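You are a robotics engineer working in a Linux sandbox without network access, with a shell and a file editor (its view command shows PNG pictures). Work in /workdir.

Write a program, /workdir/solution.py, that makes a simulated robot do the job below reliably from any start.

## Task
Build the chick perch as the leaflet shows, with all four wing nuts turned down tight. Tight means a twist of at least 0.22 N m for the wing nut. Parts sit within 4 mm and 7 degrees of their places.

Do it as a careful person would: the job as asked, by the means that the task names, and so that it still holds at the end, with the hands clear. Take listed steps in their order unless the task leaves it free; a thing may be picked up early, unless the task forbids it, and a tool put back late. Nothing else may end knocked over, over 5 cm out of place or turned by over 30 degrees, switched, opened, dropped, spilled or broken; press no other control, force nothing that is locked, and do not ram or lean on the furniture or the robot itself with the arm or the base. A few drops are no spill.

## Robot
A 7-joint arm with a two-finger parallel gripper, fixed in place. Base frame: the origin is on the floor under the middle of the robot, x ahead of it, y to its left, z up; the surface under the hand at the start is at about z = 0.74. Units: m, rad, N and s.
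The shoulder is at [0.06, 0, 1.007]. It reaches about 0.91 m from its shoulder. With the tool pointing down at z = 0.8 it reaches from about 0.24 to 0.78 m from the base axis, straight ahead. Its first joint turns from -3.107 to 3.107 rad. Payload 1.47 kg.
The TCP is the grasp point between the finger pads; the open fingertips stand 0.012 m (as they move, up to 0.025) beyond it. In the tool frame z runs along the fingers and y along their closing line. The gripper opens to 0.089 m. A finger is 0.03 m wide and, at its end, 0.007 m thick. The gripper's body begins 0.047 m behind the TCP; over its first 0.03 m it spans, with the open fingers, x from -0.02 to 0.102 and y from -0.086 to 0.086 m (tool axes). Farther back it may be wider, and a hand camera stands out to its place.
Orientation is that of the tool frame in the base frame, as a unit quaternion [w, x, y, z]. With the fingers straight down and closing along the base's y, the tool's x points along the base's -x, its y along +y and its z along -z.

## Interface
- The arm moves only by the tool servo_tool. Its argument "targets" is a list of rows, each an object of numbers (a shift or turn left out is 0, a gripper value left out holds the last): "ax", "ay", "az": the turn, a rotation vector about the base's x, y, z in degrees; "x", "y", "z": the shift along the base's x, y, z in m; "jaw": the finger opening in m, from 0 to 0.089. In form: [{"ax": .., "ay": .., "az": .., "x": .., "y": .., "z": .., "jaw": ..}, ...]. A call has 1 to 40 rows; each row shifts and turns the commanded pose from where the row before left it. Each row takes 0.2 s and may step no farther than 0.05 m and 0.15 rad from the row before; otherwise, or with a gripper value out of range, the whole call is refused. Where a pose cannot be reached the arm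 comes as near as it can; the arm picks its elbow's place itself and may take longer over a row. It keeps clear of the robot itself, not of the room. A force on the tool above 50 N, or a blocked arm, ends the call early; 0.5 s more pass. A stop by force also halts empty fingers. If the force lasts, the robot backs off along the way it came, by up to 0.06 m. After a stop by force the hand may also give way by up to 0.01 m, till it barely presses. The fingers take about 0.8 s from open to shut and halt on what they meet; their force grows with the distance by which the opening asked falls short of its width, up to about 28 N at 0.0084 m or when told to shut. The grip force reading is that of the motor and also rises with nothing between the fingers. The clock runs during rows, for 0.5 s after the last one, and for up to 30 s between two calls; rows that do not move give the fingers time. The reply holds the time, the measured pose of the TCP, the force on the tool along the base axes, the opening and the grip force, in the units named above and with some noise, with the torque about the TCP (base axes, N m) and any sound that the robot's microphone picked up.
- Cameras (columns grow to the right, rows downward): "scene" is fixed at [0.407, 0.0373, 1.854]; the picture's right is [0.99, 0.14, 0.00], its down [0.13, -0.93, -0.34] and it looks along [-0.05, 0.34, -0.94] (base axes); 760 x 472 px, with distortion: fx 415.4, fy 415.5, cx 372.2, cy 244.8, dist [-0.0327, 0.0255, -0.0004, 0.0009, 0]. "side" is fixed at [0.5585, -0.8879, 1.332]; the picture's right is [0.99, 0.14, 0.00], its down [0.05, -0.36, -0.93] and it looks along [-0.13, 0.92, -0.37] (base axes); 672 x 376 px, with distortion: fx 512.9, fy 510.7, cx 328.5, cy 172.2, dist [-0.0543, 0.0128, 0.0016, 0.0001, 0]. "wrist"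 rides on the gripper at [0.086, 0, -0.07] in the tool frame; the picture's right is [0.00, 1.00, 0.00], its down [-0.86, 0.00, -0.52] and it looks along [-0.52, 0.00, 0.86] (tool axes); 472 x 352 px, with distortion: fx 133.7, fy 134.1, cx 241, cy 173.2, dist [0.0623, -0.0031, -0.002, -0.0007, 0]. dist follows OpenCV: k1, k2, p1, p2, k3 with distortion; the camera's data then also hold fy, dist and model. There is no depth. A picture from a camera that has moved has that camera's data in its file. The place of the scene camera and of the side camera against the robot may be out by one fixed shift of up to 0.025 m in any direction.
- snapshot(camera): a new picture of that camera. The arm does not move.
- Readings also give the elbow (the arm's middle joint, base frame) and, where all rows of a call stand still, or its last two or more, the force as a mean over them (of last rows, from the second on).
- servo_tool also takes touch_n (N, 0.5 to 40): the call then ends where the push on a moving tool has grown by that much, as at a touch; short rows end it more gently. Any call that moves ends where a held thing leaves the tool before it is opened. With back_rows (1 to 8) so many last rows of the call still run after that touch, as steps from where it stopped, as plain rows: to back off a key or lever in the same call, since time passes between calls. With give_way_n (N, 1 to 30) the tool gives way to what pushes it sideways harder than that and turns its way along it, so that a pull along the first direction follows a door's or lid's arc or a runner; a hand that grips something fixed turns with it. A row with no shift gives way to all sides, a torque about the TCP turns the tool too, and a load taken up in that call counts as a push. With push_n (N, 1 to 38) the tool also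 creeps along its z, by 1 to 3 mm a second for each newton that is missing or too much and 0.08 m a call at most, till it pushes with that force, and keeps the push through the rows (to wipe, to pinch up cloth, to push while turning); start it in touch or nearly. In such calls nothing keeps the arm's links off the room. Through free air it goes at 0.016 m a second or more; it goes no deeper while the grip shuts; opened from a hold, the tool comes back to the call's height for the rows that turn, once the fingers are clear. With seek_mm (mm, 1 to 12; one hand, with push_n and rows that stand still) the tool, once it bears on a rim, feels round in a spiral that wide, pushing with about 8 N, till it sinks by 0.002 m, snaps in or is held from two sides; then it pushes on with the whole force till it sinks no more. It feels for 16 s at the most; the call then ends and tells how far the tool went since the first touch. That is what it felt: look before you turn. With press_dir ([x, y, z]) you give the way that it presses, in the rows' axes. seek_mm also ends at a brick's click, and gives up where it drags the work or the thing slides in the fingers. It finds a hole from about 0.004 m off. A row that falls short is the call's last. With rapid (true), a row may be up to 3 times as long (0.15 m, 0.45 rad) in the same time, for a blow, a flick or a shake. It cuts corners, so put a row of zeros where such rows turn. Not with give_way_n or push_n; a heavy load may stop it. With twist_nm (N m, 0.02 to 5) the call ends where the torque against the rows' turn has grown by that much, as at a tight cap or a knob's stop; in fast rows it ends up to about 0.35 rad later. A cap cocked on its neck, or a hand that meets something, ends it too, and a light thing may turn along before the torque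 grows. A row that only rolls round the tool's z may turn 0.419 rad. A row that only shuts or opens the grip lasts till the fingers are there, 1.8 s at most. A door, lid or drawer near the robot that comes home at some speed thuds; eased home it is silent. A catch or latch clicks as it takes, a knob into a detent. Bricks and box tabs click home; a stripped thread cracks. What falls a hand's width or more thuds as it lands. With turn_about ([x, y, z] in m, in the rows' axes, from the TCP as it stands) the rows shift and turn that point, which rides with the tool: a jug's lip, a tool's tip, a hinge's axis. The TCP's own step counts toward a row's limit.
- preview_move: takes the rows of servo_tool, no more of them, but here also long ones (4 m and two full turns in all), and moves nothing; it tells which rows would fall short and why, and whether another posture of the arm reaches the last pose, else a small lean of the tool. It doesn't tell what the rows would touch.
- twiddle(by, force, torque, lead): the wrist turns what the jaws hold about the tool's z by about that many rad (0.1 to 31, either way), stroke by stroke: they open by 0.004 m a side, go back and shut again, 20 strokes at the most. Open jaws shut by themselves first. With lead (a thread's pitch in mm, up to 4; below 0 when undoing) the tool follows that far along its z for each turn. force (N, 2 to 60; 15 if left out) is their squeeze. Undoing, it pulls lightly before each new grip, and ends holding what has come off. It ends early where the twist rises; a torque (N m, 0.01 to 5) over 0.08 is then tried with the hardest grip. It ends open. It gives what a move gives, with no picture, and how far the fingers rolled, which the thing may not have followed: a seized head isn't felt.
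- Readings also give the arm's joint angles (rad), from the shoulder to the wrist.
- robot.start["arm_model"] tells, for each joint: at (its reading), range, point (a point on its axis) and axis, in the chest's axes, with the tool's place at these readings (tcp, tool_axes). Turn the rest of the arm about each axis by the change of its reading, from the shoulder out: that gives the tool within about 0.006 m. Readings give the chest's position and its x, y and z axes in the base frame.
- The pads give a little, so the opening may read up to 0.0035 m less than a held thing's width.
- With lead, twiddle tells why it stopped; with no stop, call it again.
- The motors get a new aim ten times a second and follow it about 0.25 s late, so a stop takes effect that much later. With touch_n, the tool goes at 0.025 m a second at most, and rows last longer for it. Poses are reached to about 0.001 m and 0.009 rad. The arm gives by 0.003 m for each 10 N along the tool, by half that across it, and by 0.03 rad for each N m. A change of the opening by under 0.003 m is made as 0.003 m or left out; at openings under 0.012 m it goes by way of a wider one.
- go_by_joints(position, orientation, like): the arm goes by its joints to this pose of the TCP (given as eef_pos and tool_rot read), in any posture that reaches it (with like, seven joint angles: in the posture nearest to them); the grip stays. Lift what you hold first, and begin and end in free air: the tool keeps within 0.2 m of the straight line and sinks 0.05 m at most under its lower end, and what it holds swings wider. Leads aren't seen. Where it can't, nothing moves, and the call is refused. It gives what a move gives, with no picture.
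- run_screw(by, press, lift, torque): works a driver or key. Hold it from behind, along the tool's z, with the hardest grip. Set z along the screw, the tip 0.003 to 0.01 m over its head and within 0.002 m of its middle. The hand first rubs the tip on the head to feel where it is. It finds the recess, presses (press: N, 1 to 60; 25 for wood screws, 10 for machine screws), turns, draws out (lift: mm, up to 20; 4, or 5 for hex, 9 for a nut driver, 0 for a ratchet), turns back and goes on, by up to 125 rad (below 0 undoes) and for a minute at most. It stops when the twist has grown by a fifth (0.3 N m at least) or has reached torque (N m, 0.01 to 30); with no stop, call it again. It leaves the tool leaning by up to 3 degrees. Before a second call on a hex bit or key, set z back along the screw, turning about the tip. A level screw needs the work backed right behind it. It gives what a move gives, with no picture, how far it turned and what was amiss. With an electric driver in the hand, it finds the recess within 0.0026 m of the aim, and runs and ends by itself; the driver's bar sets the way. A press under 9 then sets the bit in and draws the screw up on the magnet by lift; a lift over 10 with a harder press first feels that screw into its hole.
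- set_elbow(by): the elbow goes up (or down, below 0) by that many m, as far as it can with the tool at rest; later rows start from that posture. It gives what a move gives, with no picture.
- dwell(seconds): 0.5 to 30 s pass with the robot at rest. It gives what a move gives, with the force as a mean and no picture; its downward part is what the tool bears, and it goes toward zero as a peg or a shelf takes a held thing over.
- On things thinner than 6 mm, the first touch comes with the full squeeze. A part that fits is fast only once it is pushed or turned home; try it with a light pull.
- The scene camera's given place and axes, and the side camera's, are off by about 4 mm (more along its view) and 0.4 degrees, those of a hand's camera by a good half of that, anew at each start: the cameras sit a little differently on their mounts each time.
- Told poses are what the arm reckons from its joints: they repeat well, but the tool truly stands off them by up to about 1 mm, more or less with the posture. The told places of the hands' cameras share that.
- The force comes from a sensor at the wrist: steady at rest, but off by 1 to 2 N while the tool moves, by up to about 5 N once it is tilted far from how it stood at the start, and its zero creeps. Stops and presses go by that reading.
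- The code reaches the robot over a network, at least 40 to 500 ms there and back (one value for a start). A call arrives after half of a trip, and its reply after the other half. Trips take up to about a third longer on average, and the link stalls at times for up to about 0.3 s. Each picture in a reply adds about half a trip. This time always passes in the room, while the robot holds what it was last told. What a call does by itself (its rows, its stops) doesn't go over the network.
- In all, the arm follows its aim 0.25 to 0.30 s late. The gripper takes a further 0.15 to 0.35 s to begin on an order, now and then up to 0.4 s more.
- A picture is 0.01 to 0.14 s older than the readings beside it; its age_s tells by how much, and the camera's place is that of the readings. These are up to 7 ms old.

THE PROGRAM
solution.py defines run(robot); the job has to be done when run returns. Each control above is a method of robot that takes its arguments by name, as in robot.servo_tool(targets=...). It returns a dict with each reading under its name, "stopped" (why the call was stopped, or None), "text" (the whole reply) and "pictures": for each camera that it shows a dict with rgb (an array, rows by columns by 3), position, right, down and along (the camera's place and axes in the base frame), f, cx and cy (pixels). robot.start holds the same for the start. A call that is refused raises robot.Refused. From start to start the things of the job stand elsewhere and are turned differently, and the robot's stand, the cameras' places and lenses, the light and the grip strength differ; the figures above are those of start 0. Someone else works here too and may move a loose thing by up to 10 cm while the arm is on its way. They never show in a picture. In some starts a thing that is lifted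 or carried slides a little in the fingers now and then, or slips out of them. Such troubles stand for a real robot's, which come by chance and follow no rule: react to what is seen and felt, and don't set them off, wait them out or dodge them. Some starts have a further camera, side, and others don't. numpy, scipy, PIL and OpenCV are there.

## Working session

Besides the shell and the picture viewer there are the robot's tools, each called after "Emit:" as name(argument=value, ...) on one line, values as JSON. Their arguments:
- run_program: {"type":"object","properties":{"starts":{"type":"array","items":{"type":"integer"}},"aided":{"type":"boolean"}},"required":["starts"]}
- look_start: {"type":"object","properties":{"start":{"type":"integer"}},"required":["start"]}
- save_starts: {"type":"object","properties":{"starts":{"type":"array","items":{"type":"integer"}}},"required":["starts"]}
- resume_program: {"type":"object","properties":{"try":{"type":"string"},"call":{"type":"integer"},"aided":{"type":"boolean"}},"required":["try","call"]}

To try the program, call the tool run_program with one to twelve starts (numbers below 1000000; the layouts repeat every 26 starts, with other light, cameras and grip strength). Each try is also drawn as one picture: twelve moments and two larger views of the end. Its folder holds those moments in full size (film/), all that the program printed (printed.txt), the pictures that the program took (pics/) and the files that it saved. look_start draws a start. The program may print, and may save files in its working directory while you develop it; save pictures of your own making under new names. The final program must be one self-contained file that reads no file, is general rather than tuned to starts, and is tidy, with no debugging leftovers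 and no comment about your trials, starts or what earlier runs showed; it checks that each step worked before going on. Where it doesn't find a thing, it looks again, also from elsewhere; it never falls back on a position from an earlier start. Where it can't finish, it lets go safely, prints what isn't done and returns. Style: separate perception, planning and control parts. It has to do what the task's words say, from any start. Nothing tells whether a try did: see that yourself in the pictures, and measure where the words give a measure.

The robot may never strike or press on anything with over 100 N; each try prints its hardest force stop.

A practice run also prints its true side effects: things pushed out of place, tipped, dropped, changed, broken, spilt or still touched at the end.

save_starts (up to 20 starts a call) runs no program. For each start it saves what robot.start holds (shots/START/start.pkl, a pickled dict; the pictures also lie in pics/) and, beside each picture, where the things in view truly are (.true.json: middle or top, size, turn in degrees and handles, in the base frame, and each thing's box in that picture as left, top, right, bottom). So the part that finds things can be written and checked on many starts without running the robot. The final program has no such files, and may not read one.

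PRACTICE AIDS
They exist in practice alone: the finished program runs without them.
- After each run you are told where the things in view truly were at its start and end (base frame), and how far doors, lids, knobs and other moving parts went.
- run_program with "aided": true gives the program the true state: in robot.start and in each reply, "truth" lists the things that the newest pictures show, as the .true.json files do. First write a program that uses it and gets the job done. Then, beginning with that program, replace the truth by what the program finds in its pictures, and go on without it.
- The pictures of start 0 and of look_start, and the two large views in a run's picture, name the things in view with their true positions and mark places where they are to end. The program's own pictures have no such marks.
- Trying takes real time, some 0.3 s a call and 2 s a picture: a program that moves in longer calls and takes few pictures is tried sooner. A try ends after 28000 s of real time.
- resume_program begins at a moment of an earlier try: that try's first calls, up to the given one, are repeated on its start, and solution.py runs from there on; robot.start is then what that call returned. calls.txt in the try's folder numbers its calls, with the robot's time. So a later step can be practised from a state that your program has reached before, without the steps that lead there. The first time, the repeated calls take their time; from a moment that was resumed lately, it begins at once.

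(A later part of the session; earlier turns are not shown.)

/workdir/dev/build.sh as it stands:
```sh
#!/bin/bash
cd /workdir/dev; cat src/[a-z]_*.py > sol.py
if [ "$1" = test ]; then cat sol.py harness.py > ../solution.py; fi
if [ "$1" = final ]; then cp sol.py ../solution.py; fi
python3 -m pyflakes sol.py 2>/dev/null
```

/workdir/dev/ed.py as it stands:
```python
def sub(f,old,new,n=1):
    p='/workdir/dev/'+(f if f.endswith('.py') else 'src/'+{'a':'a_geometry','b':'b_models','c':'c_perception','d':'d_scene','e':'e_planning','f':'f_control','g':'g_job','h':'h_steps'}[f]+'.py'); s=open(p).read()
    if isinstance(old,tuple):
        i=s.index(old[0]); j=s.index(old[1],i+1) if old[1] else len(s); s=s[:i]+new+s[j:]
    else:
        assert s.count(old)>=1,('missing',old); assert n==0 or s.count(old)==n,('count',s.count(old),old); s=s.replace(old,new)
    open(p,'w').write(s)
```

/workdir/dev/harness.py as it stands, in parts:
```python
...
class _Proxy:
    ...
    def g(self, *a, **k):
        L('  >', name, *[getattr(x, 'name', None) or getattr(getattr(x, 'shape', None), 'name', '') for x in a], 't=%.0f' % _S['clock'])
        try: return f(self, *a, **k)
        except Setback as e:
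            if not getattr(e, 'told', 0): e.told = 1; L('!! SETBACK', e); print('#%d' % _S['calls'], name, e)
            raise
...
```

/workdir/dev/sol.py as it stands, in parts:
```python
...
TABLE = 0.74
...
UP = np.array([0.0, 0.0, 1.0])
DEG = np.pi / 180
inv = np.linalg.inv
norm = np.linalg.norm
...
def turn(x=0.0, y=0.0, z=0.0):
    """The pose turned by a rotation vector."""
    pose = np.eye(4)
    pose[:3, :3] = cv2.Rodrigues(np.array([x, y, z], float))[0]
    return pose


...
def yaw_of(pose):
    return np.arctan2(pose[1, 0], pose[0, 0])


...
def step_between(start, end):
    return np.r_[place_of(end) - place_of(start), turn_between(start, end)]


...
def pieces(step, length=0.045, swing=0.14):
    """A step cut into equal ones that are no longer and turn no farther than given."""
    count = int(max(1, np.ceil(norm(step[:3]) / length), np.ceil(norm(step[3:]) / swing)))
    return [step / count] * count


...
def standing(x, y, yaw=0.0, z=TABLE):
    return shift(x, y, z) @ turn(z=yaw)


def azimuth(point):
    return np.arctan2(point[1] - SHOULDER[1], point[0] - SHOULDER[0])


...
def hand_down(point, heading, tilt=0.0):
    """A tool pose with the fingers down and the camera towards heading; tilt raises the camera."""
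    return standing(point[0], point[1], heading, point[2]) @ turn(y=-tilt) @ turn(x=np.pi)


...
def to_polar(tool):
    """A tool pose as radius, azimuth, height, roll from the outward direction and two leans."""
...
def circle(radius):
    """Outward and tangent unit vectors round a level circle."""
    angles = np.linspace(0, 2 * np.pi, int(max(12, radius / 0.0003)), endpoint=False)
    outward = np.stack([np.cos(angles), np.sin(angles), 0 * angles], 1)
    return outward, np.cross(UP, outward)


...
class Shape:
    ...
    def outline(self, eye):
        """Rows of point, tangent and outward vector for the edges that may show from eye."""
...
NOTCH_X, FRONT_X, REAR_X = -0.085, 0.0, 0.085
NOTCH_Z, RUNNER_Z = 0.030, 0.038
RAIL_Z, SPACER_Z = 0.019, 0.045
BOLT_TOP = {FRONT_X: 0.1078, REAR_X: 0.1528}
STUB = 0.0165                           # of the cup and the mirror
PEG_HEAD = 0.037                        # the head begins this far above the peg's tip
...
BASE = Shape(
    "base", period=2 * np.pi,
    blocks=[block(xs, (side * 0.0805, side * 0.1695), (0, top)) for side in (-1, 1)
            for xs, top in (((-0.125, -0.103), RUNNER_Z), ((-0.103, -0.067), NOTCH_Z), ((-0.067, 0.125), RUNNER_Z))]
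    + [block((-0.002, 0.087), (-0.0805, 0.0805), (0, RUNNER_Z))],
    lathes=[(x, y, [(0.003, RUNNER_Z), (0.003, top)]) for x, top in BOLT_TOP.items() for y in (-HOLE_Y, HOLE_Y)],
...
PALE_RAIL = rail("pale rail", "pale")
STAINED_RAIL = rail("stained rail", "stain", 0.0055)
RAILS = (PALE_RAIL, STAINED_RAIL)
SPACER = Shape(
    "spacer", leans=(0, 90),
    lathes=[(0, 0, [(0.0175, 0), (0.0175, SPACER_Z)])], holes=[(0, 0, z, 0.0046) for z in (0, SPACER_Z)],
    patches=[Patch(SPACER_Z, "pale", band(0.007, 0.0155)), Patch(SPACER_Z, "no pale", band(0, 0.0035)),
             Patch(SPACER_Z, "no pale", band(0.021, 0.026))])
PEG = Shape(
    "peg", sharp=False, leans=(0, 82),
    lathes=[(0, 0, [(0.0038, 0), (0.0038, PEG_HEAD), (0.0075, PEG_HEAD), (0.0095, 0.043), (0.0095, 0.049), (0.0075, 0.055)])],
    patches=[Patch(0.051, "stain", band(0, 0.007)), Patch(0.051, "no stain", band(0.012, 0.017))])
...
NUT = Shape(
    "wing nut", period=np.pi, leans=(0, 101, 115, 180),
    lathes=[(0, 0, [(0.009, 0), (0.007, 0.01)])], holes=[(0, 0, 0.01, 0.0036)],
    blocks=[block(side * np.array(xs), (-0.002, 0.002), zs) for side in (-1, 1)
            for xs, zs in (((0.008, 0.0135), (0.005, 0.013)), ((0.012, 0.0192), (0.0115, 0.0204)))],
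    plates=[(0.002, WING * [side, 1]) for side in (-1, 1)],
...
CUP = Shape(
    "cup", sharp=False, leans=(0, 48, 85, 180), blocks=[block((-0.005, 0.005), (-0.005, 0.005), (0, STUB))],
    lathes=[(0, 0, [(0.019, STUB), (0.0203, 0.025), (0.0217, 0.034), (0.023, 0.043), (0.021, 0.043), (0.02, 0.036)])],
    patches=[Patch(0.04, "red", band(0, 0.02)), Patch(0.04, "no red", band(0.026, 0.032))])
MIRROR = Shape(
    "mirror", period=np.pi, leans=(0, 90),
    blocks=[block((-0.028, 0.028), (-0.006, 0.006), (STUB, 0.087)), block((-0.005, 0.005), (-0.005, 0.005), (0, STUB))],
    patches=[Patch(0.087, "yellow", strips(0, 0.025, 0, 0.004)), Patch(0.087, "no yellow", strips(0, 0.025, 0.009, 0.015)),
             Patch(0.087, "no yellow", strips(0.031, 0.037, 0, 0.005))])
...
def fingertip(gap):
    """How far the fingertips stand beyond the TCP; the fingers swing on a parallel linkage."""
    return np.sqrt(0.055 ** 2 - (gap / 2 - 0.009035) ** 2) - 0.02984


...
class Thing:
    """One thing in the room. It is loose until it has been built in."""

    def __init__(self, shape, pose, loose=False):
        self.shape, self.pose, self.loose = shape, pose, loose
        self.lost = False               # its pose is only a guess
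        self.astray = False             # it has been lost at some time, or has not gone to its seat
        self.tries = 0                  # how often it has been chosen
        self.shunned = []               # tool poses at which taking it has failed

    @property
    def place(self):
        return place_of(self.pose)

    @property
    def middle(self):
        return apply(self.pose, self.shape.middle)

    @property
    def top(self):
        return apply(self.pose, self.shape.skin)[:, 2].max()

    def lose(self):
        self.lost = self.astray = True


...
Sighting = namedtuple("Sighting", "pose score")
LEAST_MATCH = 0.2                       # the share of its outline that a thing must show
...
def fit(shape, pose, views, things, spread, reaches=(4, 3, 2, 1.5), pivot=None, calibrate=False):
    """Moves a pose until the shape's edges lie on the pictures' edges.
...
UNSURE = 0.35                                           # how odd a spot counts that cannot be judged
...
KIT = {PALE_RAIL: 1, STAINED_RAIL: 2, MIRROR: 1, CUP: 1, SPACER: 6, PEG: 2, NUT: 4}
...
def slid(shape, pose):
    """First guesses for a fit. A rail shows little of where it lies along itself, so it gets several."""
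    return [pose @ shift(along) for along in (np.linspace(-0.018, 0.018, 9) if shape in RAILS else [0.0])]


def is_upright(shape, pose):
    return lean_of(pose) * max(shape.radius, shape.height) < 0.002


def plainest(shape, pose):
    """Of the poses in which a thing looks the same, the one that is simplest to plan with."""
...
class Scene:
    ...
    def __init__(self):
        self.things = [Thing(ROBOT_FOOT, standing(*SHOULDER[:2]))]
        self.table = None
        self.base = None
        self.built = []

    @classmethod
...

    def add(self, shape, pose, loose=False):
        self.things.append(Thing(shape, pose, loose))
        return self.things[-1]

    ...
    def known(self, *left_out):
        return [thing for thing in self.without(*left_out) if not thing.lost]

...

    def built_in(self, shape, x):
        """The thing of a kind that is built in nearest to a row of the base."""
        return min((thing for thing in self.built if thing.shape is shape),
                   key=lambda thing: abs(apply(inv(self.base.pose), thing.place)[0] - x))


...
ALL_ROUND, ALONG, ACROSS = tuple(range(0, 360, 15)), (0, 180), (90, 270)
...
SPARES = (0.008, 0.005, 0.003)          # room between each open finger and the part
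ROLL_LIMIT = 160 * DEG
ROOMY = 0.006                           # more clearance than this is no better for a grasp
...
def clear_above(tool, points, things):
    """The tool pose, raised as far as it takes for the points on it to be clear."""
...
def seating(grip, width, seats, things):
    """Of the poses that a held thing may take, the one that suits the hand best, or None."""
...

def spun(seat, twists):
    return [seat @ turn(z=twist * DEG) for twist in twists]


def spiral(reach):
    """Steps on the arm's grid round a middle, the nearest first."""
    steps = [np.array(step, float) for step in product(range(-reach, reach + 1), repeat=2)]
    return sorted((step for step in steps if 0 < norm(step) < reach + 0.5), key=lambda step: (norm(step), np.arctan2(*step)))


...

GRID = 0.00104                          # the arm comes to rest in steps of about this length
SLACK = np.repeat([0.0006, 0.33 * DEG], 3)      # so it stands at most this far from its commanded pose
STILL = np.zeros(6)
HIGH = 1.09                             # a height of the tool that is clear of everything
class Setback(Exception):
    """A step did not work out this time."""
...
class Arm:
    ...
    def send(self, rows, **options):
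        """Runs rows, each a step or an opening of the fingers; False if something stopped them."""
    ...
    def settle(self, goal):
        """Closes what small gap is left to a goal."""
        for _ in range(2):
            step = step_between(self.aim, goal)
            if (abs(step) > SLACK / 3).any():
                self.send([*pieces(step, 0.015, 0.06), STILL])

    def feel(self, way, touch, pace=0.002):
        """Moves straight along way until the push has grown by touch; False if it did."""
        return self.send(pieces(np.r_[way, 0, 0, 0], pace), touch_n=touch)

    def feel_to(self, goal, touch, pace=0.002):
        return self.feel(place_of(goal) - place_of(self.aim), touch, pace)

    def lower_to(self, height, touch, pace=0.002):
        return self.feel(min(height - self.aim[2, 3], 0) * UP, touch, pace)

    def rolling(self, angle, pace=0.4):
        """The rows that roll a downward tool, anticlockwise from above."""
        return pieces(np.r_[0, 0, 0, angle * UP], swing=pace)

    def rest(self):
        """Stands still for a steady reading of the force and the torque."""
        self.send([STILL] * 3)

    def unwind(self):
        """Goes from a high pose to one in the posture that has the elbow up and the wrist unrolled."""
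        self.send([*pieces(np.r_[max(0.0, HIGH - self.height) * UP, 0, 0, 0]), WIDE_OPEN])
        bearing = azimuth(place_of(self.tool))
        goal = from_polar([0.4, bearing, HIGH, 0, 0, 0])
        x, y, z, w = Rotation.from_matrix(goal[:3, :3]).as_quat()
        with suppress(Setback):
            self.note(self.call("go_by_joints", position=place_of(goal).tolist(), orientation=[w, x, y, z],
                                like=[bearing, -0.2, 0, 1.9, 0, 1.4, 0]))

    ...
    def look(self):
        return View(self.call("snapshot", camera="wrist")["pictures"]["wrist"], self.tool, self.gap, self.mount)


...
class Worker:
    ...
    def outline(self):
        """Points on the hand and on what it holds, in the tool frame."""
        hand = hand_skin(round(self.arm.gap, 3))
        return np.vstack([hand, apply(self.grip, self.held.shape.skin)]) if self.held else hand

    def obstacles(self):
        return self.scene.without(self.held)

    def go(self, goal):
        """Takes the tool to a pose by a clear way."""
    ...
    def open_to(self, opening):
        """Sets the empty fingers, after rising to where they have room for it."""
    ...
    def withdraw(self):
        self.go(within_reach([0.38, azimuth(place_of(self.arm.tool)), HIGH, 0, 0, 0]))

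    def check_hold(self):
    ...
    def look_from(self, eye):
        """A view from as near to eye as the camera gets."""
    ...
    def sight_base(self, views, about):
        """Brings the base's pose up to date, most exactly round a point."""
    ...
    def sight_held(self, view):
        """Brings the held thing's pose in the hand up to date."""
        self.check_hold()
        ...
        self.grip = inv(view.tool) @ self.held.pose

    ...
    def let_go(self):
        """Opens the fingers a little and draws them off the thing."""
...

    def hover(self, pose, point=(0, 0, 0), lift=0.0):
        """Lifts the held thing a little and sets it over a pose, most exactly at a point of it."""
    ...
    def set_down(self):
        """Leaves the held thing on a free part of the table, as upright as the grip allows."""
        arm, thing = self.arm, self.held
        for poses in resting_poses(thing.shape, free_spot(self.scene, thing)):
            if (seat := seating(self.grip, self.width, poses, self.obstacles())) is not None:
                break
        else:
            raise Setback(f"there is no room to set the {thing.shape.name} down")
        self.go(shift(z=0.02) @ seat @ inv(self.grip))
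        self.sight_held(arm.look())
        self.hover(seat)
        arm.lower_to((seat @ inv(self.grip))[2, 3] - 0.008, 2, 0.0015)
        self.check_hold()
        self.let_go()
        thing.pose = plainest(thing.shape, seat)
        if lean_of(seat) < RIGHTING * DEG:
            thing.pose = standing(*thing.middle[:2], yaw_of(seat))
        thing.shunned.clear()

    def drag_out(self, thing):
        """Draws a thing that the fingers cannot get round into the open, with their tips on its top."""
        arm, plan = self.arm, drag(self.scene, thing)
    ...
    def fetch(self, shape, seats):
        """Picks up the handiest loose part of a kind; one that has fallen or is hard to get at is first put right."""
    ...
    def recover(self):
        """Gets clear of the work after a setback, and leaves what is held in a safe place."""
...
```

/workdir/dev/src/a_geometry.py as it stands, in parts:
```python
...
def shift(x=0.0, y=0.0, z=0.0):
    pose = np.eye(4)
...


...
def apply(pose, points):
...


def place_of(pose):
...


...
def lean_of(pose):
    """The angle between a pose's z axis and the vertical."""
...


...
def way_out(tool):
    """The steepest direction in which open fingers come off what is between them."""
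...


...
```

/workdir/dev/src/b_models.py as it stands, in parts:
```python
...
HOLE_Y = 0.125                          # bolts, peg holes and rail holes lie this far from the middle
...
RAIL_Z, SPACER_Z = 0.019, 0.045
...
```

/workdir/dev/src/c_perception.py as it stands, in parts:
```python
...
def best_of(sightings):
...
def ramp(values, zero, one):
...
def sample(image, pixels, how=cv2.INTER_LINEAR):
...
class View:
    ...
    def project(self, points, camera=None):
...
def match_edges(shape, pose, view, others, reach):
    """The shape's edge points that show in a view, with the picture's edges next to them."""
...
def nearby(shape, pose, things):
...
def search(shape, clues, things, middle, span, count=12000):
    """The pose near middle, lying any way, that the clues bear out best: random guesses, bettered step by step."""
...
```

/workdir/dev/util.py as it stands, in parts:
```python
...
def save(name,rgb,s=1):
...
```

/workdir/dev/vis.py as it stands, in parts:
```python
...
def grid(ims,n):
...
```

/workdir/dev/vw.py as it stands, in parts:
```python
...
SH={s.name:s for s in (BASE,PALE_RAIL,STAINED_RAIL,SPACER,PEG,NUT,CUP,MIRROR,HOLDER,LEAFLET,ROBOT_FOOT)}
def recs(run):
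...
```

View /workdir/v/a.png

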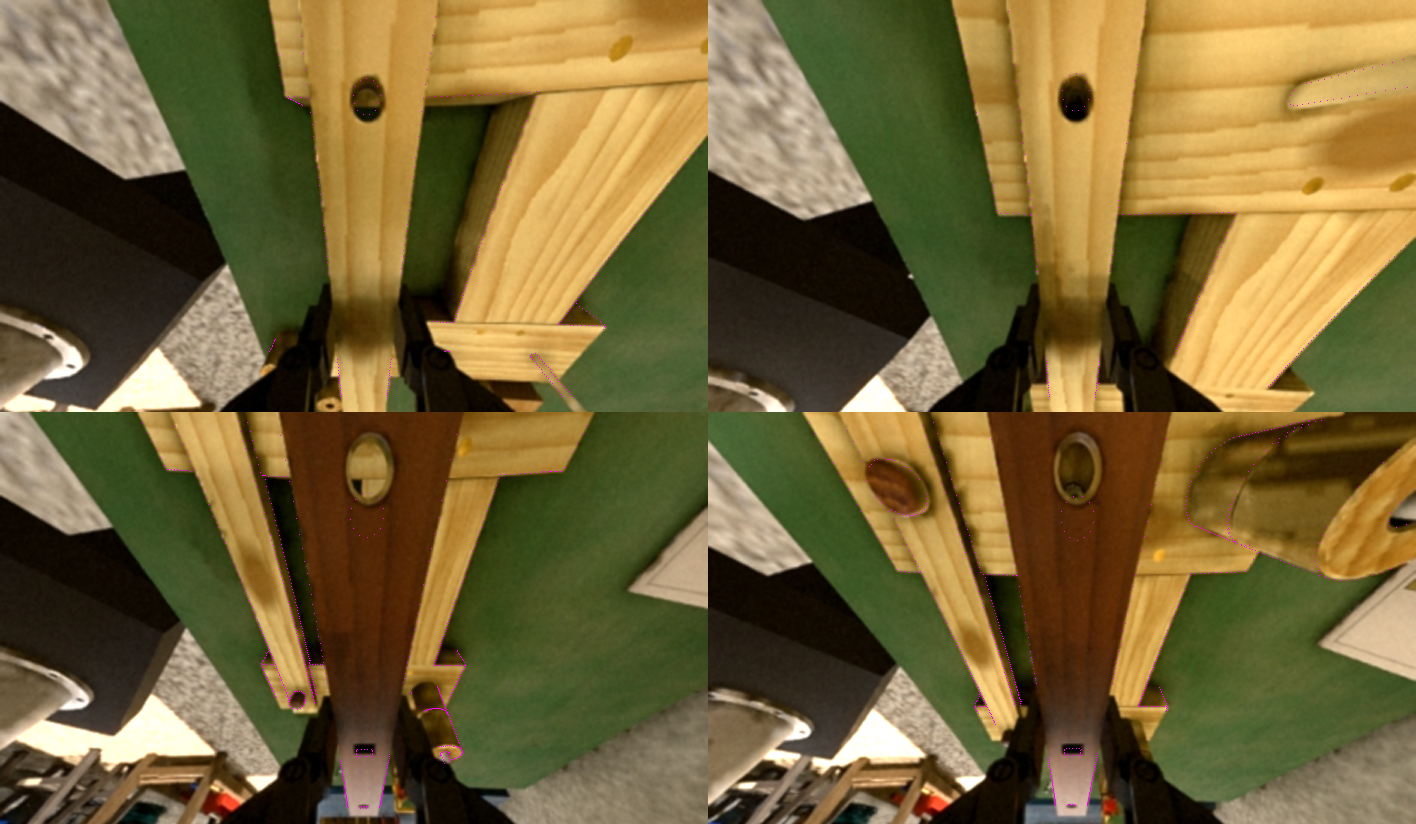

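```bash
cd /workdir/dev; python3 - <<'EOF'
from ed import sub
sub('d',('def slid(','def is_upright'),'')
sub('c','''PLAIN = (BASE''','''def slid(shape, pose, views, things, span=0.02):
    """A rail's pose, moved along itself to where its holes and ends show best; its long edges tell nothing of that."""
    others = nearby(shape, pose, things)

    def support(along):
        total = -60 * abs(along)
        for view in views:
            if match := match_edges(shape, pose @ shift(along), view, others, 2):
                points, edges, normals, contrast = match
                pixels = view.project(points)
                moves = view.project(points + 0.001 * pose[:3, 0]) - pixels
                telling = ((moves * normals).sum(1) / norm(moves, axis=1)) ** 2
                total += (telling * ramp(contrast, 0, 0.25) * ramp(norm(pixels - edges, axis=1), 2.5, 0.5)).sum()
        return total

    return pose @ shift(max(np.arange(-span, span, 0.0008), key=support))


PLAIN = (BASE''')
sub('d',('def refined(','class Scene'),'''def refitted(shape, pose, views, things, spread, **options):
    """A fit that, for a rail, is repeated from its best place along itself."""
    found = fit(shape, pose, views, things, spread, **options)
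    if shape in RAILS and found.score > LEAST_MATCH:
        found = fit(shape, slid(shape, found.pose, views, things), views, things, spread, **options)
    return found


def refined(shape, pose, views, things):
    """A sighting of a thing at rest, fitted to the views from a first guess."""
    twist = min(0.15, 0.004 / shape.radius)
    if is_upright(shape, pose):
        return refitted(shape, pose, views, things, (0.004, 0.004, 0.0005, 0, 0, twist * (shape.period > 0)))
    return refitted(shape, pose, views, things, (0.003, 0.003, 0.0007, 0.03, 0.03, twist),
                    pivot=shift(*apply(pose, shape.middle)))


def refined_in_hand(shape, pose, view, things):
    """The pose of a held thing, which may have slid in the pads or, if it is long, swung in them."""
    pads = view.tool @ shift(z=fingertip(view.gap) - 0.008)
    pads[:3, 2] = way_out(view.tool)
    pads[:3, 0] = np.cross(pads[:3, 1], pads[:3, 2])
    spread = {**dict.fromkeys(RAILS, (0.001, 0.0004, 0.003, 0.005, 0.03, 0.005)),
              PEG: (0.0005, 0.0002, 0.003, 0.04, 0.04, 0),
              MIRROR: (0.0005, 0.0002, 0.003, 0, 0.03, 0)}.get(shape, (0.0005, 0.0002, 0.003, 0, 0, 0))
    return refitted(shape, pose, [view], things, spread, reaches=(5, 3, 2, 1.5), pivot=pads).pose


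''')
sub('d','''        pose = best_of(refined(shape, guess, views, others) for guess in slid(shape, plainest(shape, pose))).pose
        return Sighting(plainest(shape, pose), score)''','''        return Sighting(plainest(shape, refined(shape, plainest(shape, pose), views, others).pose), score)''')
EOF
./build.sh; cat > t8.py <<'EOF'
# rails: along-axis accuracy with injected offsets, in hand and on the table
from vw import *
import time
np.set_printoptions(precision=1,suppress=True,linewidth=200)
rng=np.random.default_rng(0)
for name in ('pale rail','stained rail'):
  S=SH[name]; H=[];T=[]
  for run in sys.argv[1:]:
    R=recs(run)
    for i,r in enumerate(R):
        if not r['truth']: continue
        if r['held'] and r['held'][0]==name:
            v=view(r); p=r['tool']@r['held'][1]; c=apply(p,S.middle)
            t=[t for t in r['truth'] if t['name']==name and norm(t['centre']-c)<.04]
            O=[Thing(SH[n],q) for n,q,l in r['things'] if not(n==name and norm(place_of(q)-place_of(p))<.02)]
            if t:
                q=refined_in_hand(S,p@shift(rng.uniform(-.01,.01)),v,O); H.append((q[:3,:3].T@(apply(q,S.middle)-t[0]['centre'])*1e3)[0])
        elif not r['held']:
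            for n,p,l in r['things']:
                if n==name and l and norm((place_of(p)-r['tool'][:3,3])[:2])<.06 and r['tool'][2,3]<.81:
                    t=[t for t in r['truth'] if t['name']==name and norm(t['centre']-apply(p,S.middle))<.02]
                    O=[Thing(SH[n],q) for n,q,l in r['things'] if q is not p]
                    if t and R[i+1]['held'] and R[i+1]['held'][0]==name:
                        for V in ([view(R[i-1])],[view(R[i-1]),view(r)]):
                            q=refined(S,p@shift(rng.uniform(-.01,.01)),V,O).pose; T.append((q[:3,:3].T@(apply(q,S.middle)-t[0]['centre'])*1e3)[0])
  print(name,'held',np.array(H),'\n table',np.array(T))
EOF
time python3 t8.py 024_start132 024_start134 024_start138 024_start150 023_start1 024_start133 024_start143
```

```text
pale rail held [-2.2 -2.6  1.3  1.9 -1.8 -1.8 -1.8 -1.7 -1.3  1.7  2.  -1.3  1.8  2.1] 
 table [-0.6 -0.5 -0.1  0.1  0.4  0.4 -0.7 -0.5  1.1  1.2  0.8  0.8 -0.4 -0.8]
stained rail held [ 5.3  2.1  2.7  1.4 -3.1 -0.9  2.3 -0.9  2.3  2.4 -2.1 -1.6 -1.2 -1.  -4.   0.3 -2.3 -2.7 -2.  -0.4  1.7  1.4] 
 table [ 0.1  0.4 -0.7  0.2  0.1 -0.3 -1.4 -0.4  1.   1.1  0.5 -0.2 -0.4 -0.9 -0.3 -0.9 -0.7 -1.6  0.9  1.5 -0.7  0.3]
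real	0m11.314s
user	0m11.393s
sys	0m0.100s
```

```bash
cd /workdir/dev; cat > t9.py <<'EOF'
from vw import *
ims=[]
for name in ('pale rail','stained rail'):
  S=SH[name]; n=0
  for run in sys.argv[1:]:
    R=recs(run)
    for i,r in enumerate(R):
        if r['truth'] and r['held'] and r['held'][0]==name and R[i-1]['held'] and n<6:
            v=view(r); p=r['tool']@r['held'][1]; p=fit(S,p,[v],[],(0.001,0.0004,0.003,0.005,0.03,0.005),pivot=v.tool).pose
            sg=np.sign(r['held'][1][0,0]); g=np.arange(-120,120)*1e-4
            X,Y=np.meshgrid(g,g); P=apply(p,np.dstack([sg*HOLE_Y+Y,X,0*X+RAIL_Z]))
            im=np.clip(sample(v.image,v.project(P),cv2.INTER_CUBIC)*1.4,0,255).astype(np.uint8)
            for rr in (40,50): cv2.circle(im,(120,120),rr,(255,0,255),1)
            ims.append(im); n+=1
save('a',grid(ims,6))
EOF
python3 t9.py 024_start132 024_start134 024_start138 024_start150 023_start1 024_start133
```

```text
(no output)
```

View /workdir/v/a.png

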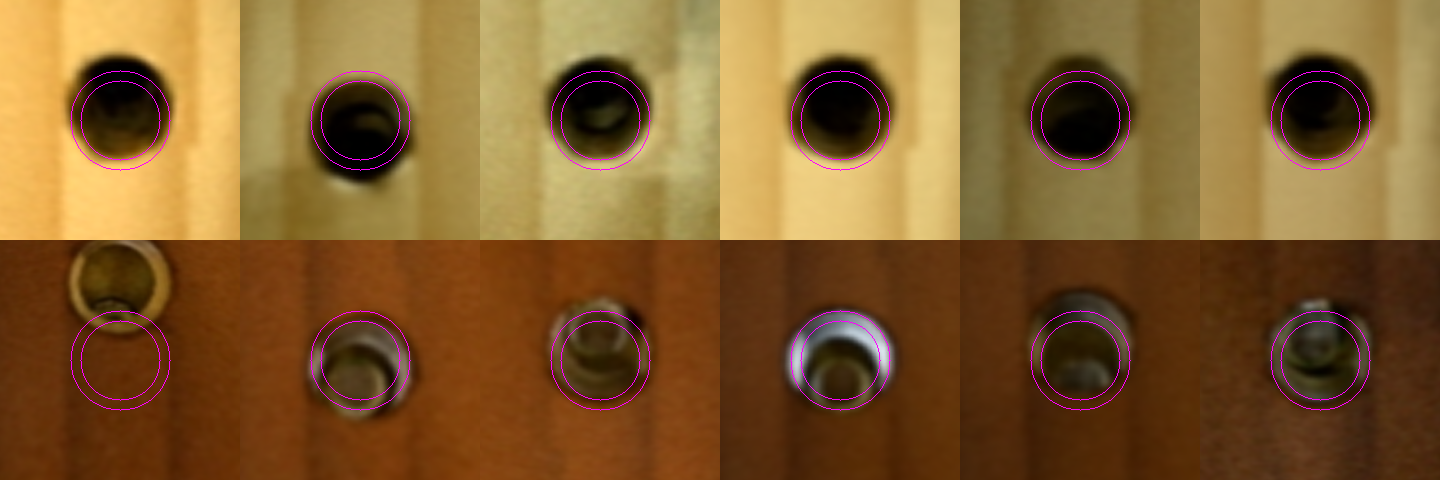

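```bash
cd /workdir/dev; python3 - <<'EOF'
from ed import sub
sub('b','holes=[(x, 0, z, 0.004) for x in (-HOLE_Y','holes=[(x, 0, z, 0.0051) for x in (-HOLE_Y')
EOF
./build.sh; python3 t8.py 024_start132 024_start134 024_start138 024_start150 023_start1 024_start133 024_start143;  python3 t7.py "peg,mirror" 024_start132 024_start134 024_start138 024_start150 023_start1 024_start143
```

```text
pale rail held [-0.6 -1.1  0.2  0.8 -0.3 -0.5 -0.3 -0.4  0.   0.5  0.7  0.2  0.4  0.8] 
 table [-0.5 -0.5 -0.1 -0.3  0.4  0.3 -0.7 -0.9  1.2  1.   0.7  0.6 -0.5 -0.2]
stained rail held [ 5.5  1.3  0.9  0.2 -4.1 -0.1  0.6 -0.   3.6  3.5 -1.1 -0.7 -2.2 -2.1 -3.8 -0.8 -0.8 -3.7 -0.   0.7  2.8  2.6] 
 table [-0.1 -0.1 -1.  -0.9 -0.1 -0.3 -1.5 -1.5  0.9  0.7  0.7  0.3 -0.1  0.2 -0.3 -0.2 -0.3 -0.5  0.6  0.5 -0.9 -0.8]
peg
132/43 mv [-0.5 -0.4  0.5] l2.2 err [ 0.  -0.5  0.8] t2 | 132/44 mv [-0.2  0.1  0.2] l0.9 err [ 0.4 -0.3  1.1] t2
132/48 mv [-0.6 -0.1  1. ] l1.9 err [-0.4 -0.7  1.2] t2 | 132/49 mv [-0.1 -0.2 -0.1] l0.9 err [-0.8 -0.7  0.7] t2
134/41 mv [-0.2 -0.   0.5] l1.0 err [-0.1 -0.   1.1] t0 | 134/42 mv [-0.3  0.   0.3] l0.9 err [0.4 0.2 1. ] t0
134/46 mv [-0.4 -0.7  0.2] l2.5 err [0.6 0.2 0.9] t3 | 134/47 mv [-0.  -0.8 -0.6] l2.7 err [ 0.6 -0.6  0.2] t3
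138/42 mv [-0.  -0.1 -0.7] l0.2 err [-0.3 -0.2 -0.6] t1 | 138/43 mv [-0.2  0.   0.3] l0.7 err [-0.3 -0.1  0.1] t1
138/47 mv [ 0.4  0.2 -0.7] l1.4 err [ 0.1 -0.1 -1.1] t0 | 138/48 mv [-0.   0.   0.5] l0.1 err [-0.6  0.3 -0.5] t0
150/46 mv [-0.5 -0.1  0.3] l1.4 err [-0.9 -0.7  0.3] t2 | 150/47 mv [-0.   0.   0.2] l0.1 err [-0.9 -0.5  0. ] t2
150/51 mv [0.2 0.6 1.3] l2.2 err [-1.   0.4  1.6] t2 | 150/52 mv [ 0.3  0.1 -1. ] l1.2 err [-0.5 -0.3 -0.1] t2
rt1/50 mv [-0.3  0.3 -0.4] l1.7 err [-1.4  0.5 -0.6] t1 | rt1/51 mv [ 0.3  0.4 -0.2] l1.6 err [-1.1  1.  -0.7] t1
rt1/55 mv [0.2 0.3 0.3] l1.2 err [-2.6  0.4 -1.7] t5 | rt1/56 mv [ 0.1 -0.3 -0.9] l0.7 err [-3.1 -0.3 -2.2] t5
143/43 mv [-0.2 -0.1 -0.2] l1.3 err [-1.3 -0.6 -0.3] t1 | 143/44 mv [ 0.  -0.   0.3] l0.3 err [-0.9 -0.6 -0.5] t1
143/48 mv [-0.1 -0.4  1.6] l0.9 err [-0.3 -0.8  0.3] t1 | 143/49 mv [-0.2 -0.3  0.2] l0.9 err [ 0.2 -0.9  1.3] t1
mirror
132/121 mv [-0.3 -0.  -0.8] l0.3 err [-1.5 -0.4 -1.2] t0 | 132/122 mv [-0.3 -0.1  0.1] l0.4 err [-1.5 -0.5 -0.7] t0
138/116 mv [-0.5 -0.   0.6] l0.7 err [-0.5  0.7  0.1] t0 | 138/117 mv [-0.2 -0.1 -0.5] l0.2 err [-1.   0.1  0.5] t0
150/122 mv [-0.1 -0.1  1. ] l0.3 err [-1.1  0.5  1. ] t1 | 150/123 mv [-0.  -0.2 -0.1] l0.3 err [-0.4 -0.3  1.1] t1
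rt1/135 mv [-0.4 -0.2  0.4] l0.4 err [-1.3  0.  -0.7] t0 | rt1/136 mv [-0.1 -0.2 -0.1] l0.3 err [-1.7  0.   0.3] t0
```

```bash
cd /workdir/dev; python3 - <<'EOF'
from ed import sub
sub('c',('def slid(','PLAIN = (BASE'),'''def colour_change(colours, reference):
    return ramp(norm((colours - reference) * [1, 0.7, 0.45], axis=-1), 0.08, 0.25)


def slid(pose, views, span=0.02, cell=0.0002):
    """A rail's pose, moved along itself to where its holes show best; its long edges tell nothing of that."""
    steps, window = (np.arange(-round(size / cell), round(size / cell) + 1) * cell for size in (span + 0.01, 0.01))
    odd = np.zeros(len(steps))
    for view, hole in product(views, (-HOLE_Y, HOLE_Y)):
        x, y = np.meshgrid(hole + steps, [0, -0.0015, 0.0015, -0.008, 0.008, -0.011, 0.011])
        pixels = view.project(apply(pose, np.dstack([x, y, 0 * x + RAIL_Z])))
        colours, seen = sample(view.colour, pixels), sample(view.free, pixels, cv2.INTER_NEAREST).min(0)
        detail = norm(np.gradient(pixels[0], axis=0), axis=1) / cell / 1000
        odd += seen * detail.clip(0, 2) * colour_change(colours[:3], colours[3:].mean(0)).mean(0)
    scores = np.convolve(odd, np.clip((RAIL_HOLE - abs(window)) / 0.001, -1, 1), "valid") * cell
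    alongs = np.linspace(-span, span, len(scores))
    return pose @ shift(alongs[np.argmax(scores - 0.03 * abs(alongs))])


''')
sub('c','''            change = norm((colours - np.median(colours, 0)) * [1, 0.7, 0.45], axis=1)
            odd[faces == face] = np.maximum(ramp(change, 0.08, 0.25), UNSURE)''','''            odd[faces == face] = np.maximum(colour_change(colours, np.median(colours, 0)), UNSURE)''')
sub('b','z, 0.0051) for x','z, RAIL_HOLE) for x')
sub('b','RAIL_Z, SPACER_Z = 0.019, 0.045','RAIL_Z, SPACER_Z = 0.019, 0.045\nRAIL_HOLE = 0.0051                      # the radius at its rim')
sub('d',('def refitted(','def refined('),'''def refitted(shape, pose, views, things, spread, **options):
    """A fit, after which a rail that lies flat is put right along itself."""
    pose, score = fit(shape, pose, views, things, spread, **options)
    return Sighting(slid(pose, views) if shape in RAILS and lean_of(pose) < 0.5 else pose, score)


''')
EOF
./build.sh; python3 t8.py 024_start132 024_start134 024_start138 024_start150 023_start1 024_start133 024_start143
```

```text
pale rail held [-0.7 -1.1  1.   1.1 -0.5 -0.6 -0.5 -0.5  0.1  0.7  0.5 -0.   0.6  0.9] 
 table [-0.3 -0.5 -0.5 -0.3  0.6  0.3 -0.5 -0.9  0.3  1.2  1.3  0.7 -0.6 -0. ]
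stained rail held [ 1.1  1.   1.5  0.5 -1.5 -0.8  0.8 -0.2  0.5  0.4 -0.4 -0.8 -0.2 -0.4 -0.7 -0.4 -0.9 -0.8  0.2  0.3  0.8  0.3] 
 table [ 1.2 -0.3 -1.  -0.7 -0.1 -0.3 -2.4 -1.5  0.9  0.9  0.7  0.5  0.6  0.2 -0.5 -0.6 -0.4 -0.7  0.7  0.5 -1.  -1. ]
```

```bash
cd /workdir/dev; python3 - <<'EOF'
import re,glob
for d in sorted(glob.glob('/workdir/runs/02[34]*')):
    L=[l for l in open(d+'/log.txt') if l.startswith('      #')]
    z=lambda l: float(re.search(r'-> \[([^]]*)\]',l).group(1).split()[2]); F=lambda l: float(re.search(r'F \[([^]]*)\]',l).group(1).split(',')[2]); g=lambda l: float(re.search(r' g ([0-9.]+)',l).group(1))*1e3
    for i,l in enumerate(L):
        if "'push_n': 4" in l:
            s='%s z%.1f roll%+.1f'%(d[-3:],z(L[i-1]),z(l)-z(L[i-1]))
            for m in L[i+1:i+5]:
                if 'touch_n' in m: s+=' pull%+.1f%s'%(z(m)-z(l),'S' if 'stopped' in m else '')
                elif '[0. 0. 0. 0.]   ->' in m: s+=' F%.1f g%.1f'%(F(m),g(m))
                else: break
            print(s, 'AGAIN' if any('230.]   ->' in m for m in L[i+1:i+6]) else '')
EOF
```

```text
rt1 z877.3 roll+0.3 pull+0.0 F-0.5 g14.1 
rt1 z876.5 roll-0.4 pull+0.0 F-0.6 g15.2 
rt1 z921.4 roll-0.5 pull+0.2 F-1.8 g15.2 
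rt1 z921.3 roll-0.9 pull+0.0 F-1.2 g15.2 
132 z876.7 roll-0.7 pull+0.0 F-2.8 g15.2 
132 z876.1 roll-0.5 pull+0.0 F-1.1 g15.2 pull+0.0S F0.4 g15.2 AGAIN
132 z876.5 roll-0.3 pull+0.0 F-1.7 g14.5 
132 z920.7 roll-0.8 pull+0.0 F0.3 g15.6 pull+0.0S F-0.1 g15.6 AGAIN
132 z920.7 roll-0.9 pull+0.0 F-2.2 g15.6 
132 z920.0 roll-0.7 pull+0.0 F0.8 g16.1 pull+0.0S F0.1 g16.1 AGAIN
132 z920.2 roll-0.5 pull+0.0 F0.4 g15.6 
134 z876.9 roll-0.1 pull+0.0 F-1.5 g13.9 
134 z876.3 roll-0.2 pull+0.1 F-1.4 g14.5 
134 z923.4 roll-0.5 pull+0.2 F-1.6 g14.5 
134 z924.1 roll+0.1 pull+0.1 F1.1 g13.5 pull+0.1S F0.3 g13.5 AGAIN
134 z927.3 roll-1.0 pull+0.0 F0.5 g4.0 
138 z875.9 roll-0.7 pull+0.0 F-2.6 g15.7 
138 z875.9 roll-0.8 pull+0.1 F-1.3 g15.7 
138 z920.7 roll-0.6 pull+0.0 F-1.3 g15.7 
138 z921.2 roll-0.9 pull+0.1 F-1.0 g15.2 pull+1.3S F2.6 g14.7 AGAIN
138 z923.2 roll-0.5 pull+0.0 F0.3 g14.1 
150 z876.6 roll-0.8 pull+0.1 F-3.6 g15.1 
150 z878.0 roll-0.7 pull+0.0 F-2.6 g14.1 
150 z922.2 roll-0.9 pull+0.1 F-1.8 g15.1 
150 z922.9 roll-0.5 pull+0.0 F-1.6 g14.5 
```

```bash
cd /workdir/dev; cat > src/h_steps.py <<'EOF'


ATTEMPTS = 8
TIGHT_TWIST = 0.4                                       # N m; well over what the task calls tight
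CLEAR_OF_WINGS, ROUND_THE_HUB = 0.048, 0.021            # openings of the fingers about a wing nut
WING_LAG = 33 * DEG                                     # how far pads round the hub turn before they meet the wings
FIRST_ROLL, THREADING = 150 * DEG, 230 * DEG            # the wrist's roll when a nut meets its bolt, and its first turn
STUB_TWISTS = sorted(np.arange(-5, 7) * 7.5, key=abs)   # to try for a square stub that may face any way


class Builder(Worker):
    """Carries out the leaflet's steps. A seat is the pose of a part that is built in, and its mouth is how much
    higher the part is when it just clears what it goes onto."""

    # ---------------------------------------------------------------- what all steps share

    def build_in(self, shape, owner, seat, twists, mouth, insert, early=0.0):
        """Fetches a part and has insert bring it to its seat on the owner; the hand goes no lower than early over it.

        insert lets go of the part and tells whether it was felt to go home.
        """
        seats = spun(shift(z=early) @ seat, twists)
        if not self.held:
            self.fetch(shape, [owner.pose @ seat for seat in seats])
        thing = self.held
        chosen = seating(self.grip, self.width, [owner.pose @ seat for seat in seats], self.obstacles())
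        if chosen is None:
            raise Setback(f"the {shape.name} cannot be brought to its place")
        seat = shift(z=-early) @ inv(owner.pose) @ chosen
        try:
            self.present(owner, seat, mouth)
            felt = insert(owner.pose @ seat)
        except Slip:
            if norm((thing.place - place_of(owner.pose @ seat))[:2]) > 0.02:
                raise
            felt = False
        self.confirm(thing, owner.pose @ seat, mouth, felt)
        return thing

    def present(self, owner, seat, mouth):
        """Holds the part just over its mouth, and measures both on the way there."""
        arm, scene = self.arm, self.scene
        views = []
        for rise, back in ((0.035, 0.05), (0.007, 0.0)):
            tool = shift(z=mouth + rise) @ owner.pose @ seat @ inv(self.grip)
            self.go(clear_above(shift(*-back * tool[:2, 0]) @ tool, self.outline(), self.obstacles()) if back else tool)
            views.append(arm.look())
            self.sight_held(views[-1])
            self.sight_base(views, apply(owner.pose, place_of(seat)))
            if owner is not scene.base:
                owner.pose = fit(owner.shape, owner.pose, views, scene.known(owner), (0.002, 0.001, 0.0003, 0, 0, 0.005),
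                                 (3, 2, 1.5), pivot=owner.pose @ shift(*place_of(seat))).pose

    def work_in(self, seat, touch, near=0.004, pace=0.002, twists=(0,), watch=False):
        """Lowers the held part to its seat, and feels round for the way on wherever it is held up.

        With watch, it looks after each touch whether that has turned the part in the fingers.
        """
        arm = self.arm
        aim, least, lift = seat, np.inf, 0.0
        while True:
            floor = (seat @ inv(self.grip))[2, 3]
            self.hover(aim, lift=lift)
            arm.lower_to(floor - 0.003, touch, pace)
            if near < arm.height - floor < least - 0.004:
                arm.lower_to(floor - 0.003, touch + 2, pace / 2)
            self.check_hold()
            left = arm.height - floor
            if left <= near:
                return
            if left < least - 0.004:
                least, aims = left, probes(aim, twists)
            aim, lift = next(aims, None), 0.003
            if aim is None:
                raise Setback(f"the {self.held.shape.name} does not go in")
            if watch:
                self.sight_held(arm.look())

    def confirm(self, thing, seat, mouth, felt):
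        """Looks whether a part that is out of the hand sits at its seat, and if so counts it as built in."""
        scene, name = self.scene, thing.shape.name
        views = [self.arm.look()]
        pose, score = scene.over_seat(thing, seat, 0.0, views)
        if not (felt and score > 0.5 and norm(place_of(pose) - place_of(seat)) < 0.003):
            thing.pose = shift(z=mouth) @ seat
            aside = place_of(seat) - apply(scene.base.pose, [-0.02, 0, place_of(seat)[2] - TABLE])
            views.append(self.look_from(apply(seat, thing.shape.middle) + 0.08 * aside / norm(aside) + 0.14 * UP))
            pose, score = scene.over_seat(thing, seat, mouth, views)
        thing.pose, thing.loose, thing.lost = pose, True, False
        if score < (0.25 if felt else 0.4):
            thing.lose()
            raise Setback(f"the {name} is not at its place")
        if norm(place_of(pose) - place_of(seat)) > 0.004:
            thing.astray = True
            raise Setback(f"the {name} has not gone home")
        thing.pose, thing.loose = shift(z=seat[2, 3] - pose[2, 3]) @ pose, False

    # ---------------------------------------------------------------- ways to put a part in; each lets go of it

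    def slide_on(self, seat, touch, early=0.0, near=0.004):
        twists = STUB_TWISTS if self.held.shape is CUP and self.held.astray else (0,)
        self.work_in(shift(z=early) @ seat, touch, near, twists=twists)
        self.let_go()
        return True

    def push_peg(self, seat, side):
        """Works the peg into the rail and on into the runner, and pushes it home with the fingertips."""
        arm = self.arm
        self.work_in(shift(z=PEG_HEAD - 0.011) @ seat, 2.5, pace=0.0008, watch=True)
        runner_hole = apply(self.scene.base.pose, [NOTCH_X, side * HOLE_Y, 0])
        self.work_in(standing(*runner_hole[:2], yaw_of(seat), seat[2, 3] + 0.009), 5, 0.005)
        self.let_go()
        press = hand_down(np.r_[runner_hole[:2], seat[2, 3] + PEG.height + fingertip(0.0)], yaw_of(arm.tool))
        arm.send([0.0, *pieces(step_between(arm.aim, shift(z=0.02) @ press), 0.01)])
        for push in (14, 24):
            arm.lower_to(press[2, 3] - 0.006, push)
            if (proud := arm.height - press[2, 3]) < 0.003:
                break
        arm.send([*pieces(np.r_[0.02 * UP, 0, 0, 0], 0.01), 0.04])
        return abs(proud) < 0.003

    def hang_on_bolts(self, seat):
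        """Lowers a rail, tipped a little, so that first one hole and then the other is felt onto its bolt."""
        arm = self.arm
        first = np.array([HOLE_Y * np.sign(self.grip[0, 0]), 0, 0])     # the hole on the camera's side
        pitch = turn(y=1.5 * DEG * np.sign(first[0]))
        aim, point, steps = seat @ pitch, first, iter(spiral(3))
        middle, floor, lift = aim, (seat @ inv(self.grip))[2, 3], 0.0
        unloaded = arm.torque
        while True:
            self.hover(aim, point, lift)
            arm.lower_to(floor + 0.01, 3)
            self.check_hold()
            if arm.height < floor + 0.013:
                return self.slide_on(aim @ inv(pitch), 5)
            if point is first:
                arm.send([np.r_[-GRID * UP, 0, 0, 0], STILL, STILL])
                if (arm.torque - unloaded) @ np.cross(seat[:3, :3] @ first, UP) < 0:
                    middle, point, steps = aim, -first, iter(spiral(3))
            step, lift = next(steps, None), 0.003
            if step is None:
                raise Setback("the rail does not go over the bolts")
            along, across = (seat[:2, :2].T @ step) * GRID
            if point is first:
                aim = shift(*step * GRID) @ middle
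            else:
                aim = middle @ shift(along) @ shift(*first) @ turn(z=-across / (2 * first[0])) @ shift(*-first)

    def thread_on(self, seat):
        """Turns the held nut onto its bolt until a light pull no longer lifts it."""
        arm = self.arm
        floor = (seat @ inv(self.grip))[2, 3]
        for step in [np.zeros(2), *spiral(1)]:
            self.hover(shift(*step * 1.5 * GRID) @ seat)
            arm.lower_to(floor - 0.006, 3)
            self.check_hold()
            arm.send(arm.rolling(-THREADING), push_n=4)
            height, gap = arm.height, arm.gap
            arm.feel(0.007 * UP, 7, 0.001)
            if arm.height < height + 0.0025 or arm.gap < gap - 0.0008:
                self.held = None
                arm.send([CLEAR_OF_WINGS])
                return True
            arm.send([np.r_[0.003 * UP, 0, 0, 0], *arm.rolling(THREADING)])
        raise Setback("the wing nut does not take the thread")

    def run_down(self, foot):
        """Turns a started nut down to its foot's place and then tight; False if the twist never rises.

        On the way down the pads stand loose round the hub and only push the wings along.
        """
        arm = self.arm
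        goal = hand_down(foot + (0.003 + fingertip(0.016)) * UP, azimuth(foot) + FIRST_ROLL - THREADING)
        self.open_to(CLEAR_OF_WINGS)
        if norm(step_between(arm.tool, goal)) > 0.05:
            self.go(shift(z=0.025) @ goal)
            arm.feel_to(goal, 6)
        arm.settle(goal)
        lag, tight = 0.0, False
        for _ in range(16):
            roll = to_polar(arm.aim)[3]
            back = lag + np.pi * (roll + lag + np.pi < ROLL_LIMIT)
            stroke, lag = FIRST_ROLL - THREADING - WING_LAG - roll - back, WING_LAG
            if not arm.send([CLEAR_OF_WINGS, *arm.rolling(back), STILL, ROUND_THE_HUB, *arm.rolling(stroke)],
                            twist_nm=0.15):
                arm.send([CLEAR_OF_WINGS, *arm.rolling(WING_LAG), STILL, 0.0])
                lag, tight = 0.0, not arm.send(arm.rolling(-60 * DEG, 2 * DEG), twist_nm=TIGHT_TWIST)
                if tight:
                    break
        arm.send([CLEAR_OF_WINGS])
        arm.feel(0.03 * UP, 5, 0.005)
        return tight

    # ---------------------------------------------------------------- the leaflet's steps

    def lay_pale_rail(self):
        self.build_in(PALE_RAIL, self.scene.base, standing(NOTCH_X, 0, 90 * DEG, NOTCH_Z), ALONG, RUNNER_Z - NOTCH_Z,
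                      partial(self.slide_on, touch=3))

    def set_peg(self, side):
        rail = self.scene.built_at(PALE_RAIL, NOTCH_X, 0)
        hole = side * HOLE_Y * np.sign(rail.pose[:3, 0] @ self.scene.base.pose[:3, 1])
        self.build_in(PEG, rail, shift(hole, 0, RAIL_Z - PEG_HEAD), ALL_ROUND, PEG_HEAD,
                      partial(self.push_peg, side=side), early=0.007)

    def set_spacer(self, x, side, level):
        foot = RUNNER_Z + level * SPACER_Z
        mouth = BOLT_TOP[x] - foot
        early = max(0.0, mouth - 0.088)                 # a long bolt would meet the gripper's body
        self.build_in(SPACER, self.scene.base, shift(x, side * HOLE_Y, foot), ALL_ROUND, mouth,
                      partial(self.slide_on, touch=3, early=early, near=0.006), early)

    def hang_rail(self, x, level):
        foot = RUNNER_Z + level * SPACER_Z
        self.build_in(STAINED_RAIL, self.scene.base, standing(x, 0, 90 * DEG, foot), ALONG, BOLT_TOP[x] - foot + 0.002,
                      self.hang_on_bolts)

    def screw_nut(self, x, side, level):
        base, bolt = self.scene.base, shift(x, side * HOLE_Y, BOLT_TOP[x])
        nut = self.scene.built_at(NUT, x, side * HOLE_Y)
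        if nut is None:
            self.fetch(NUT, spun(base.pose @ bolt, ALL_ROUND))
            twist = azimuth(place_of(base.pose @ bolt)) + FIRST_ROLL - yaw_of(base.pose @ inv(self.grip))
            nut = self.build_in(NUT, base, bolt, (twist / DEG,), 0.0, self.thread_on)
        foot = apply(base.pose, [x, side * HOLE_Y, RUNNER_Z + level * SPACER_Z + RAIL_Z])
        tight = self.run_down(foot)
        self.confirm(nut, standing(*foot[:2], yaw_of(self.arm.tool), foot[2]), 0.007, tight)
        if not tight:
            raise Setback("the wing nut does not come tight")

    def plug(self, shape, x, twists):
        rail = self.scene.built_at(STAINED_RAIL, x, 0)
        seat = standing(*rail.place[:2], yaw_of(self.scene.base.pose), rail.place[2] + RAIL_Z - STUB)
        self.build_in(shape, rail, inv(rail.pose) @ seat, twists, STUB, partial(self.slide_on, touch=4))

    def steps(self):
        """The leaflet's steps in their order, as what each does and how."""
        sides = ((-1, "right"), (1, "left"))
        rows = ((FRONT_X, 1, "front"), (REAR_X, 2, "rear"))
        yield "find the kit", self.survey
        yield "lay the pale rail in the notches", self.lay_pale_rail
        for side, hand in sides:
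            yield f"set the {hand} peg", partial(self.set_peg, side)
        for (x, level, name), (side, hand) in product(
                ((REAR_X, 0, "first rear"), (FRONT_X, 0, "front"), (REAR_X, 1, "second rear")), sides):
            yield f"put the {name} {hand} spacer on its bolt", partial(self.set_spacer, x, side, level)
        for x, level, name in rows:
            yield f"put the {name} stained rail on its bolts", partial(self.hang_rail, x, level)
        for (x, level, name), (side, hand) in product(rows, sides):
            yield f"turn the {name} {hand} wing nut down tight", partial(self.screw_nut, x, side, level)
        yield "put the cup in the front rail", partial(self.plug, CUP, FRONT_X, (0, 90, 180, 270))
        yield "put the mirror in the rear rail", partial(self.plug, MIRROR, REAR_X, (-90,))

    def attempt(self, step):
        """Tries a step several times; gives what last went wrong, or None once it has worked."""
        for _ in range(ATTEMPTS):
            try:
                return step()
            except Setback as setback:
                trouble = setback
                self.recover()
        return trouble


def run(robot):
    builder = Builder(robot)
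    steps = list(builder.steps())
    for index, (_, step) in enumerate(steps):
        if trouble := builder.attempt(step):
            print(f"Stopped: {trouble}. Not done: " + "; ".join(name for name, _ in steps[index:]) + ".")
            break
    else:
        print("The chick perch is built.")
    with suppress(Setback):
        builder.withdraw()
EOF
python3 - <<'EOF'
from ed import sub
sub('d',('    def built_in(',None),'''    def built_at(self, shape, x, y):
        """The part of a kind that is built in at a place on the base, or None."""
        place = apply(self.base.pose, [x, y, 0])
        return next((thing for thing in self.built if thing.shape is shape and norm((thing.place - place)[:2]) < 0.02), None)

    def over_seat(self, thing, seat, height, views):
        """The best sighting of a part at its seat, or up to some height over it."""
        twists = ALL_ROUND[:12] if height and thing.shape is NUT else (0,)
        return best_of(fit(thing.shape, shift(z=rise) @ pose, views, self.known(thing), (0.0015, 0.0015, 0.002, 0, 0, 0.05))
                       for rise, pose in product(np.arange(0, height + 0.003, 0.005), spun(seat, twists)))
''')
sub('d','        self.built = []\n','')
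sub('d','''    def add(self, shape''','''    @property
    def built(self):
        return [thing for thing in self.things if thing.shape in KIT and not thing.loose]

    def add(self, shape''')
sub('e',('def spun','def spiral'),'')
sub('a','''def azimuth(''','''def spun(pose, twists):
    """A pose turned about its own z axis by each of some numbers of degrees."""
    return [pose @ turn(z=twist * DEG) for twist in twists]


def azimuth(''')
sub('d','twists = ALL_ROUND[:12] if','twists = range(0, 180, 15) if')
s=open('src/e_planning.py').read()
open('src/e_planning.py','w').write(s+'''

def probes(aim, twists):
    """Poses round an aim at which to feel for the way in, after the aim itself has failed."""
    poses = [shift(*step * GRID) @ pose for step in [np.zeros(2), *spiral(3)] for pose in spun(aim, twists)]
    return iter(poses[1:])
''')
sub('f','GRID = 0.00104                          # the arm comes to rest in steps of about this length\n','')
sub('e','ROLL_LIMIT = 160','GRID = 0.00104                          # the arm comes to rest in steps of about this length\nROLL_LIMIT = 160')
sub('f','# so it stands at most this far from its commanded pose','# the arm stands at most this far from its commanded pose')
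sub('f',('    def rest(self)','    def unwind'),'')
sub('g','''                self.let_go()
            thing.lose()
''','''                self.let_go()
            thing.lose()
        with suppress(Setback):
            self.withdraw()
        if arm.height > HIGH - 0.1 and not self.held:
            with suppress(Setback):
                arm.unwind()
''')
EOF
./build.sh; grep -n "def probes" -B6 sol.py | head -20
```

```text
1400-def spiral(reach):
1401-    """Steps on the arm's grid round a middle, the nearest first."""
1402-    steps = [np.array(step, float) for step in product(range(-reach, reach + 1), repeat=2)]
1403-    return sorted((step for step in steps if 0 < norm(step) < reach + 0.5), key=lambda step: (norm(step), np.arctan2(*step)))
1404-
1405-
1406:def probes(aim, twists):
```

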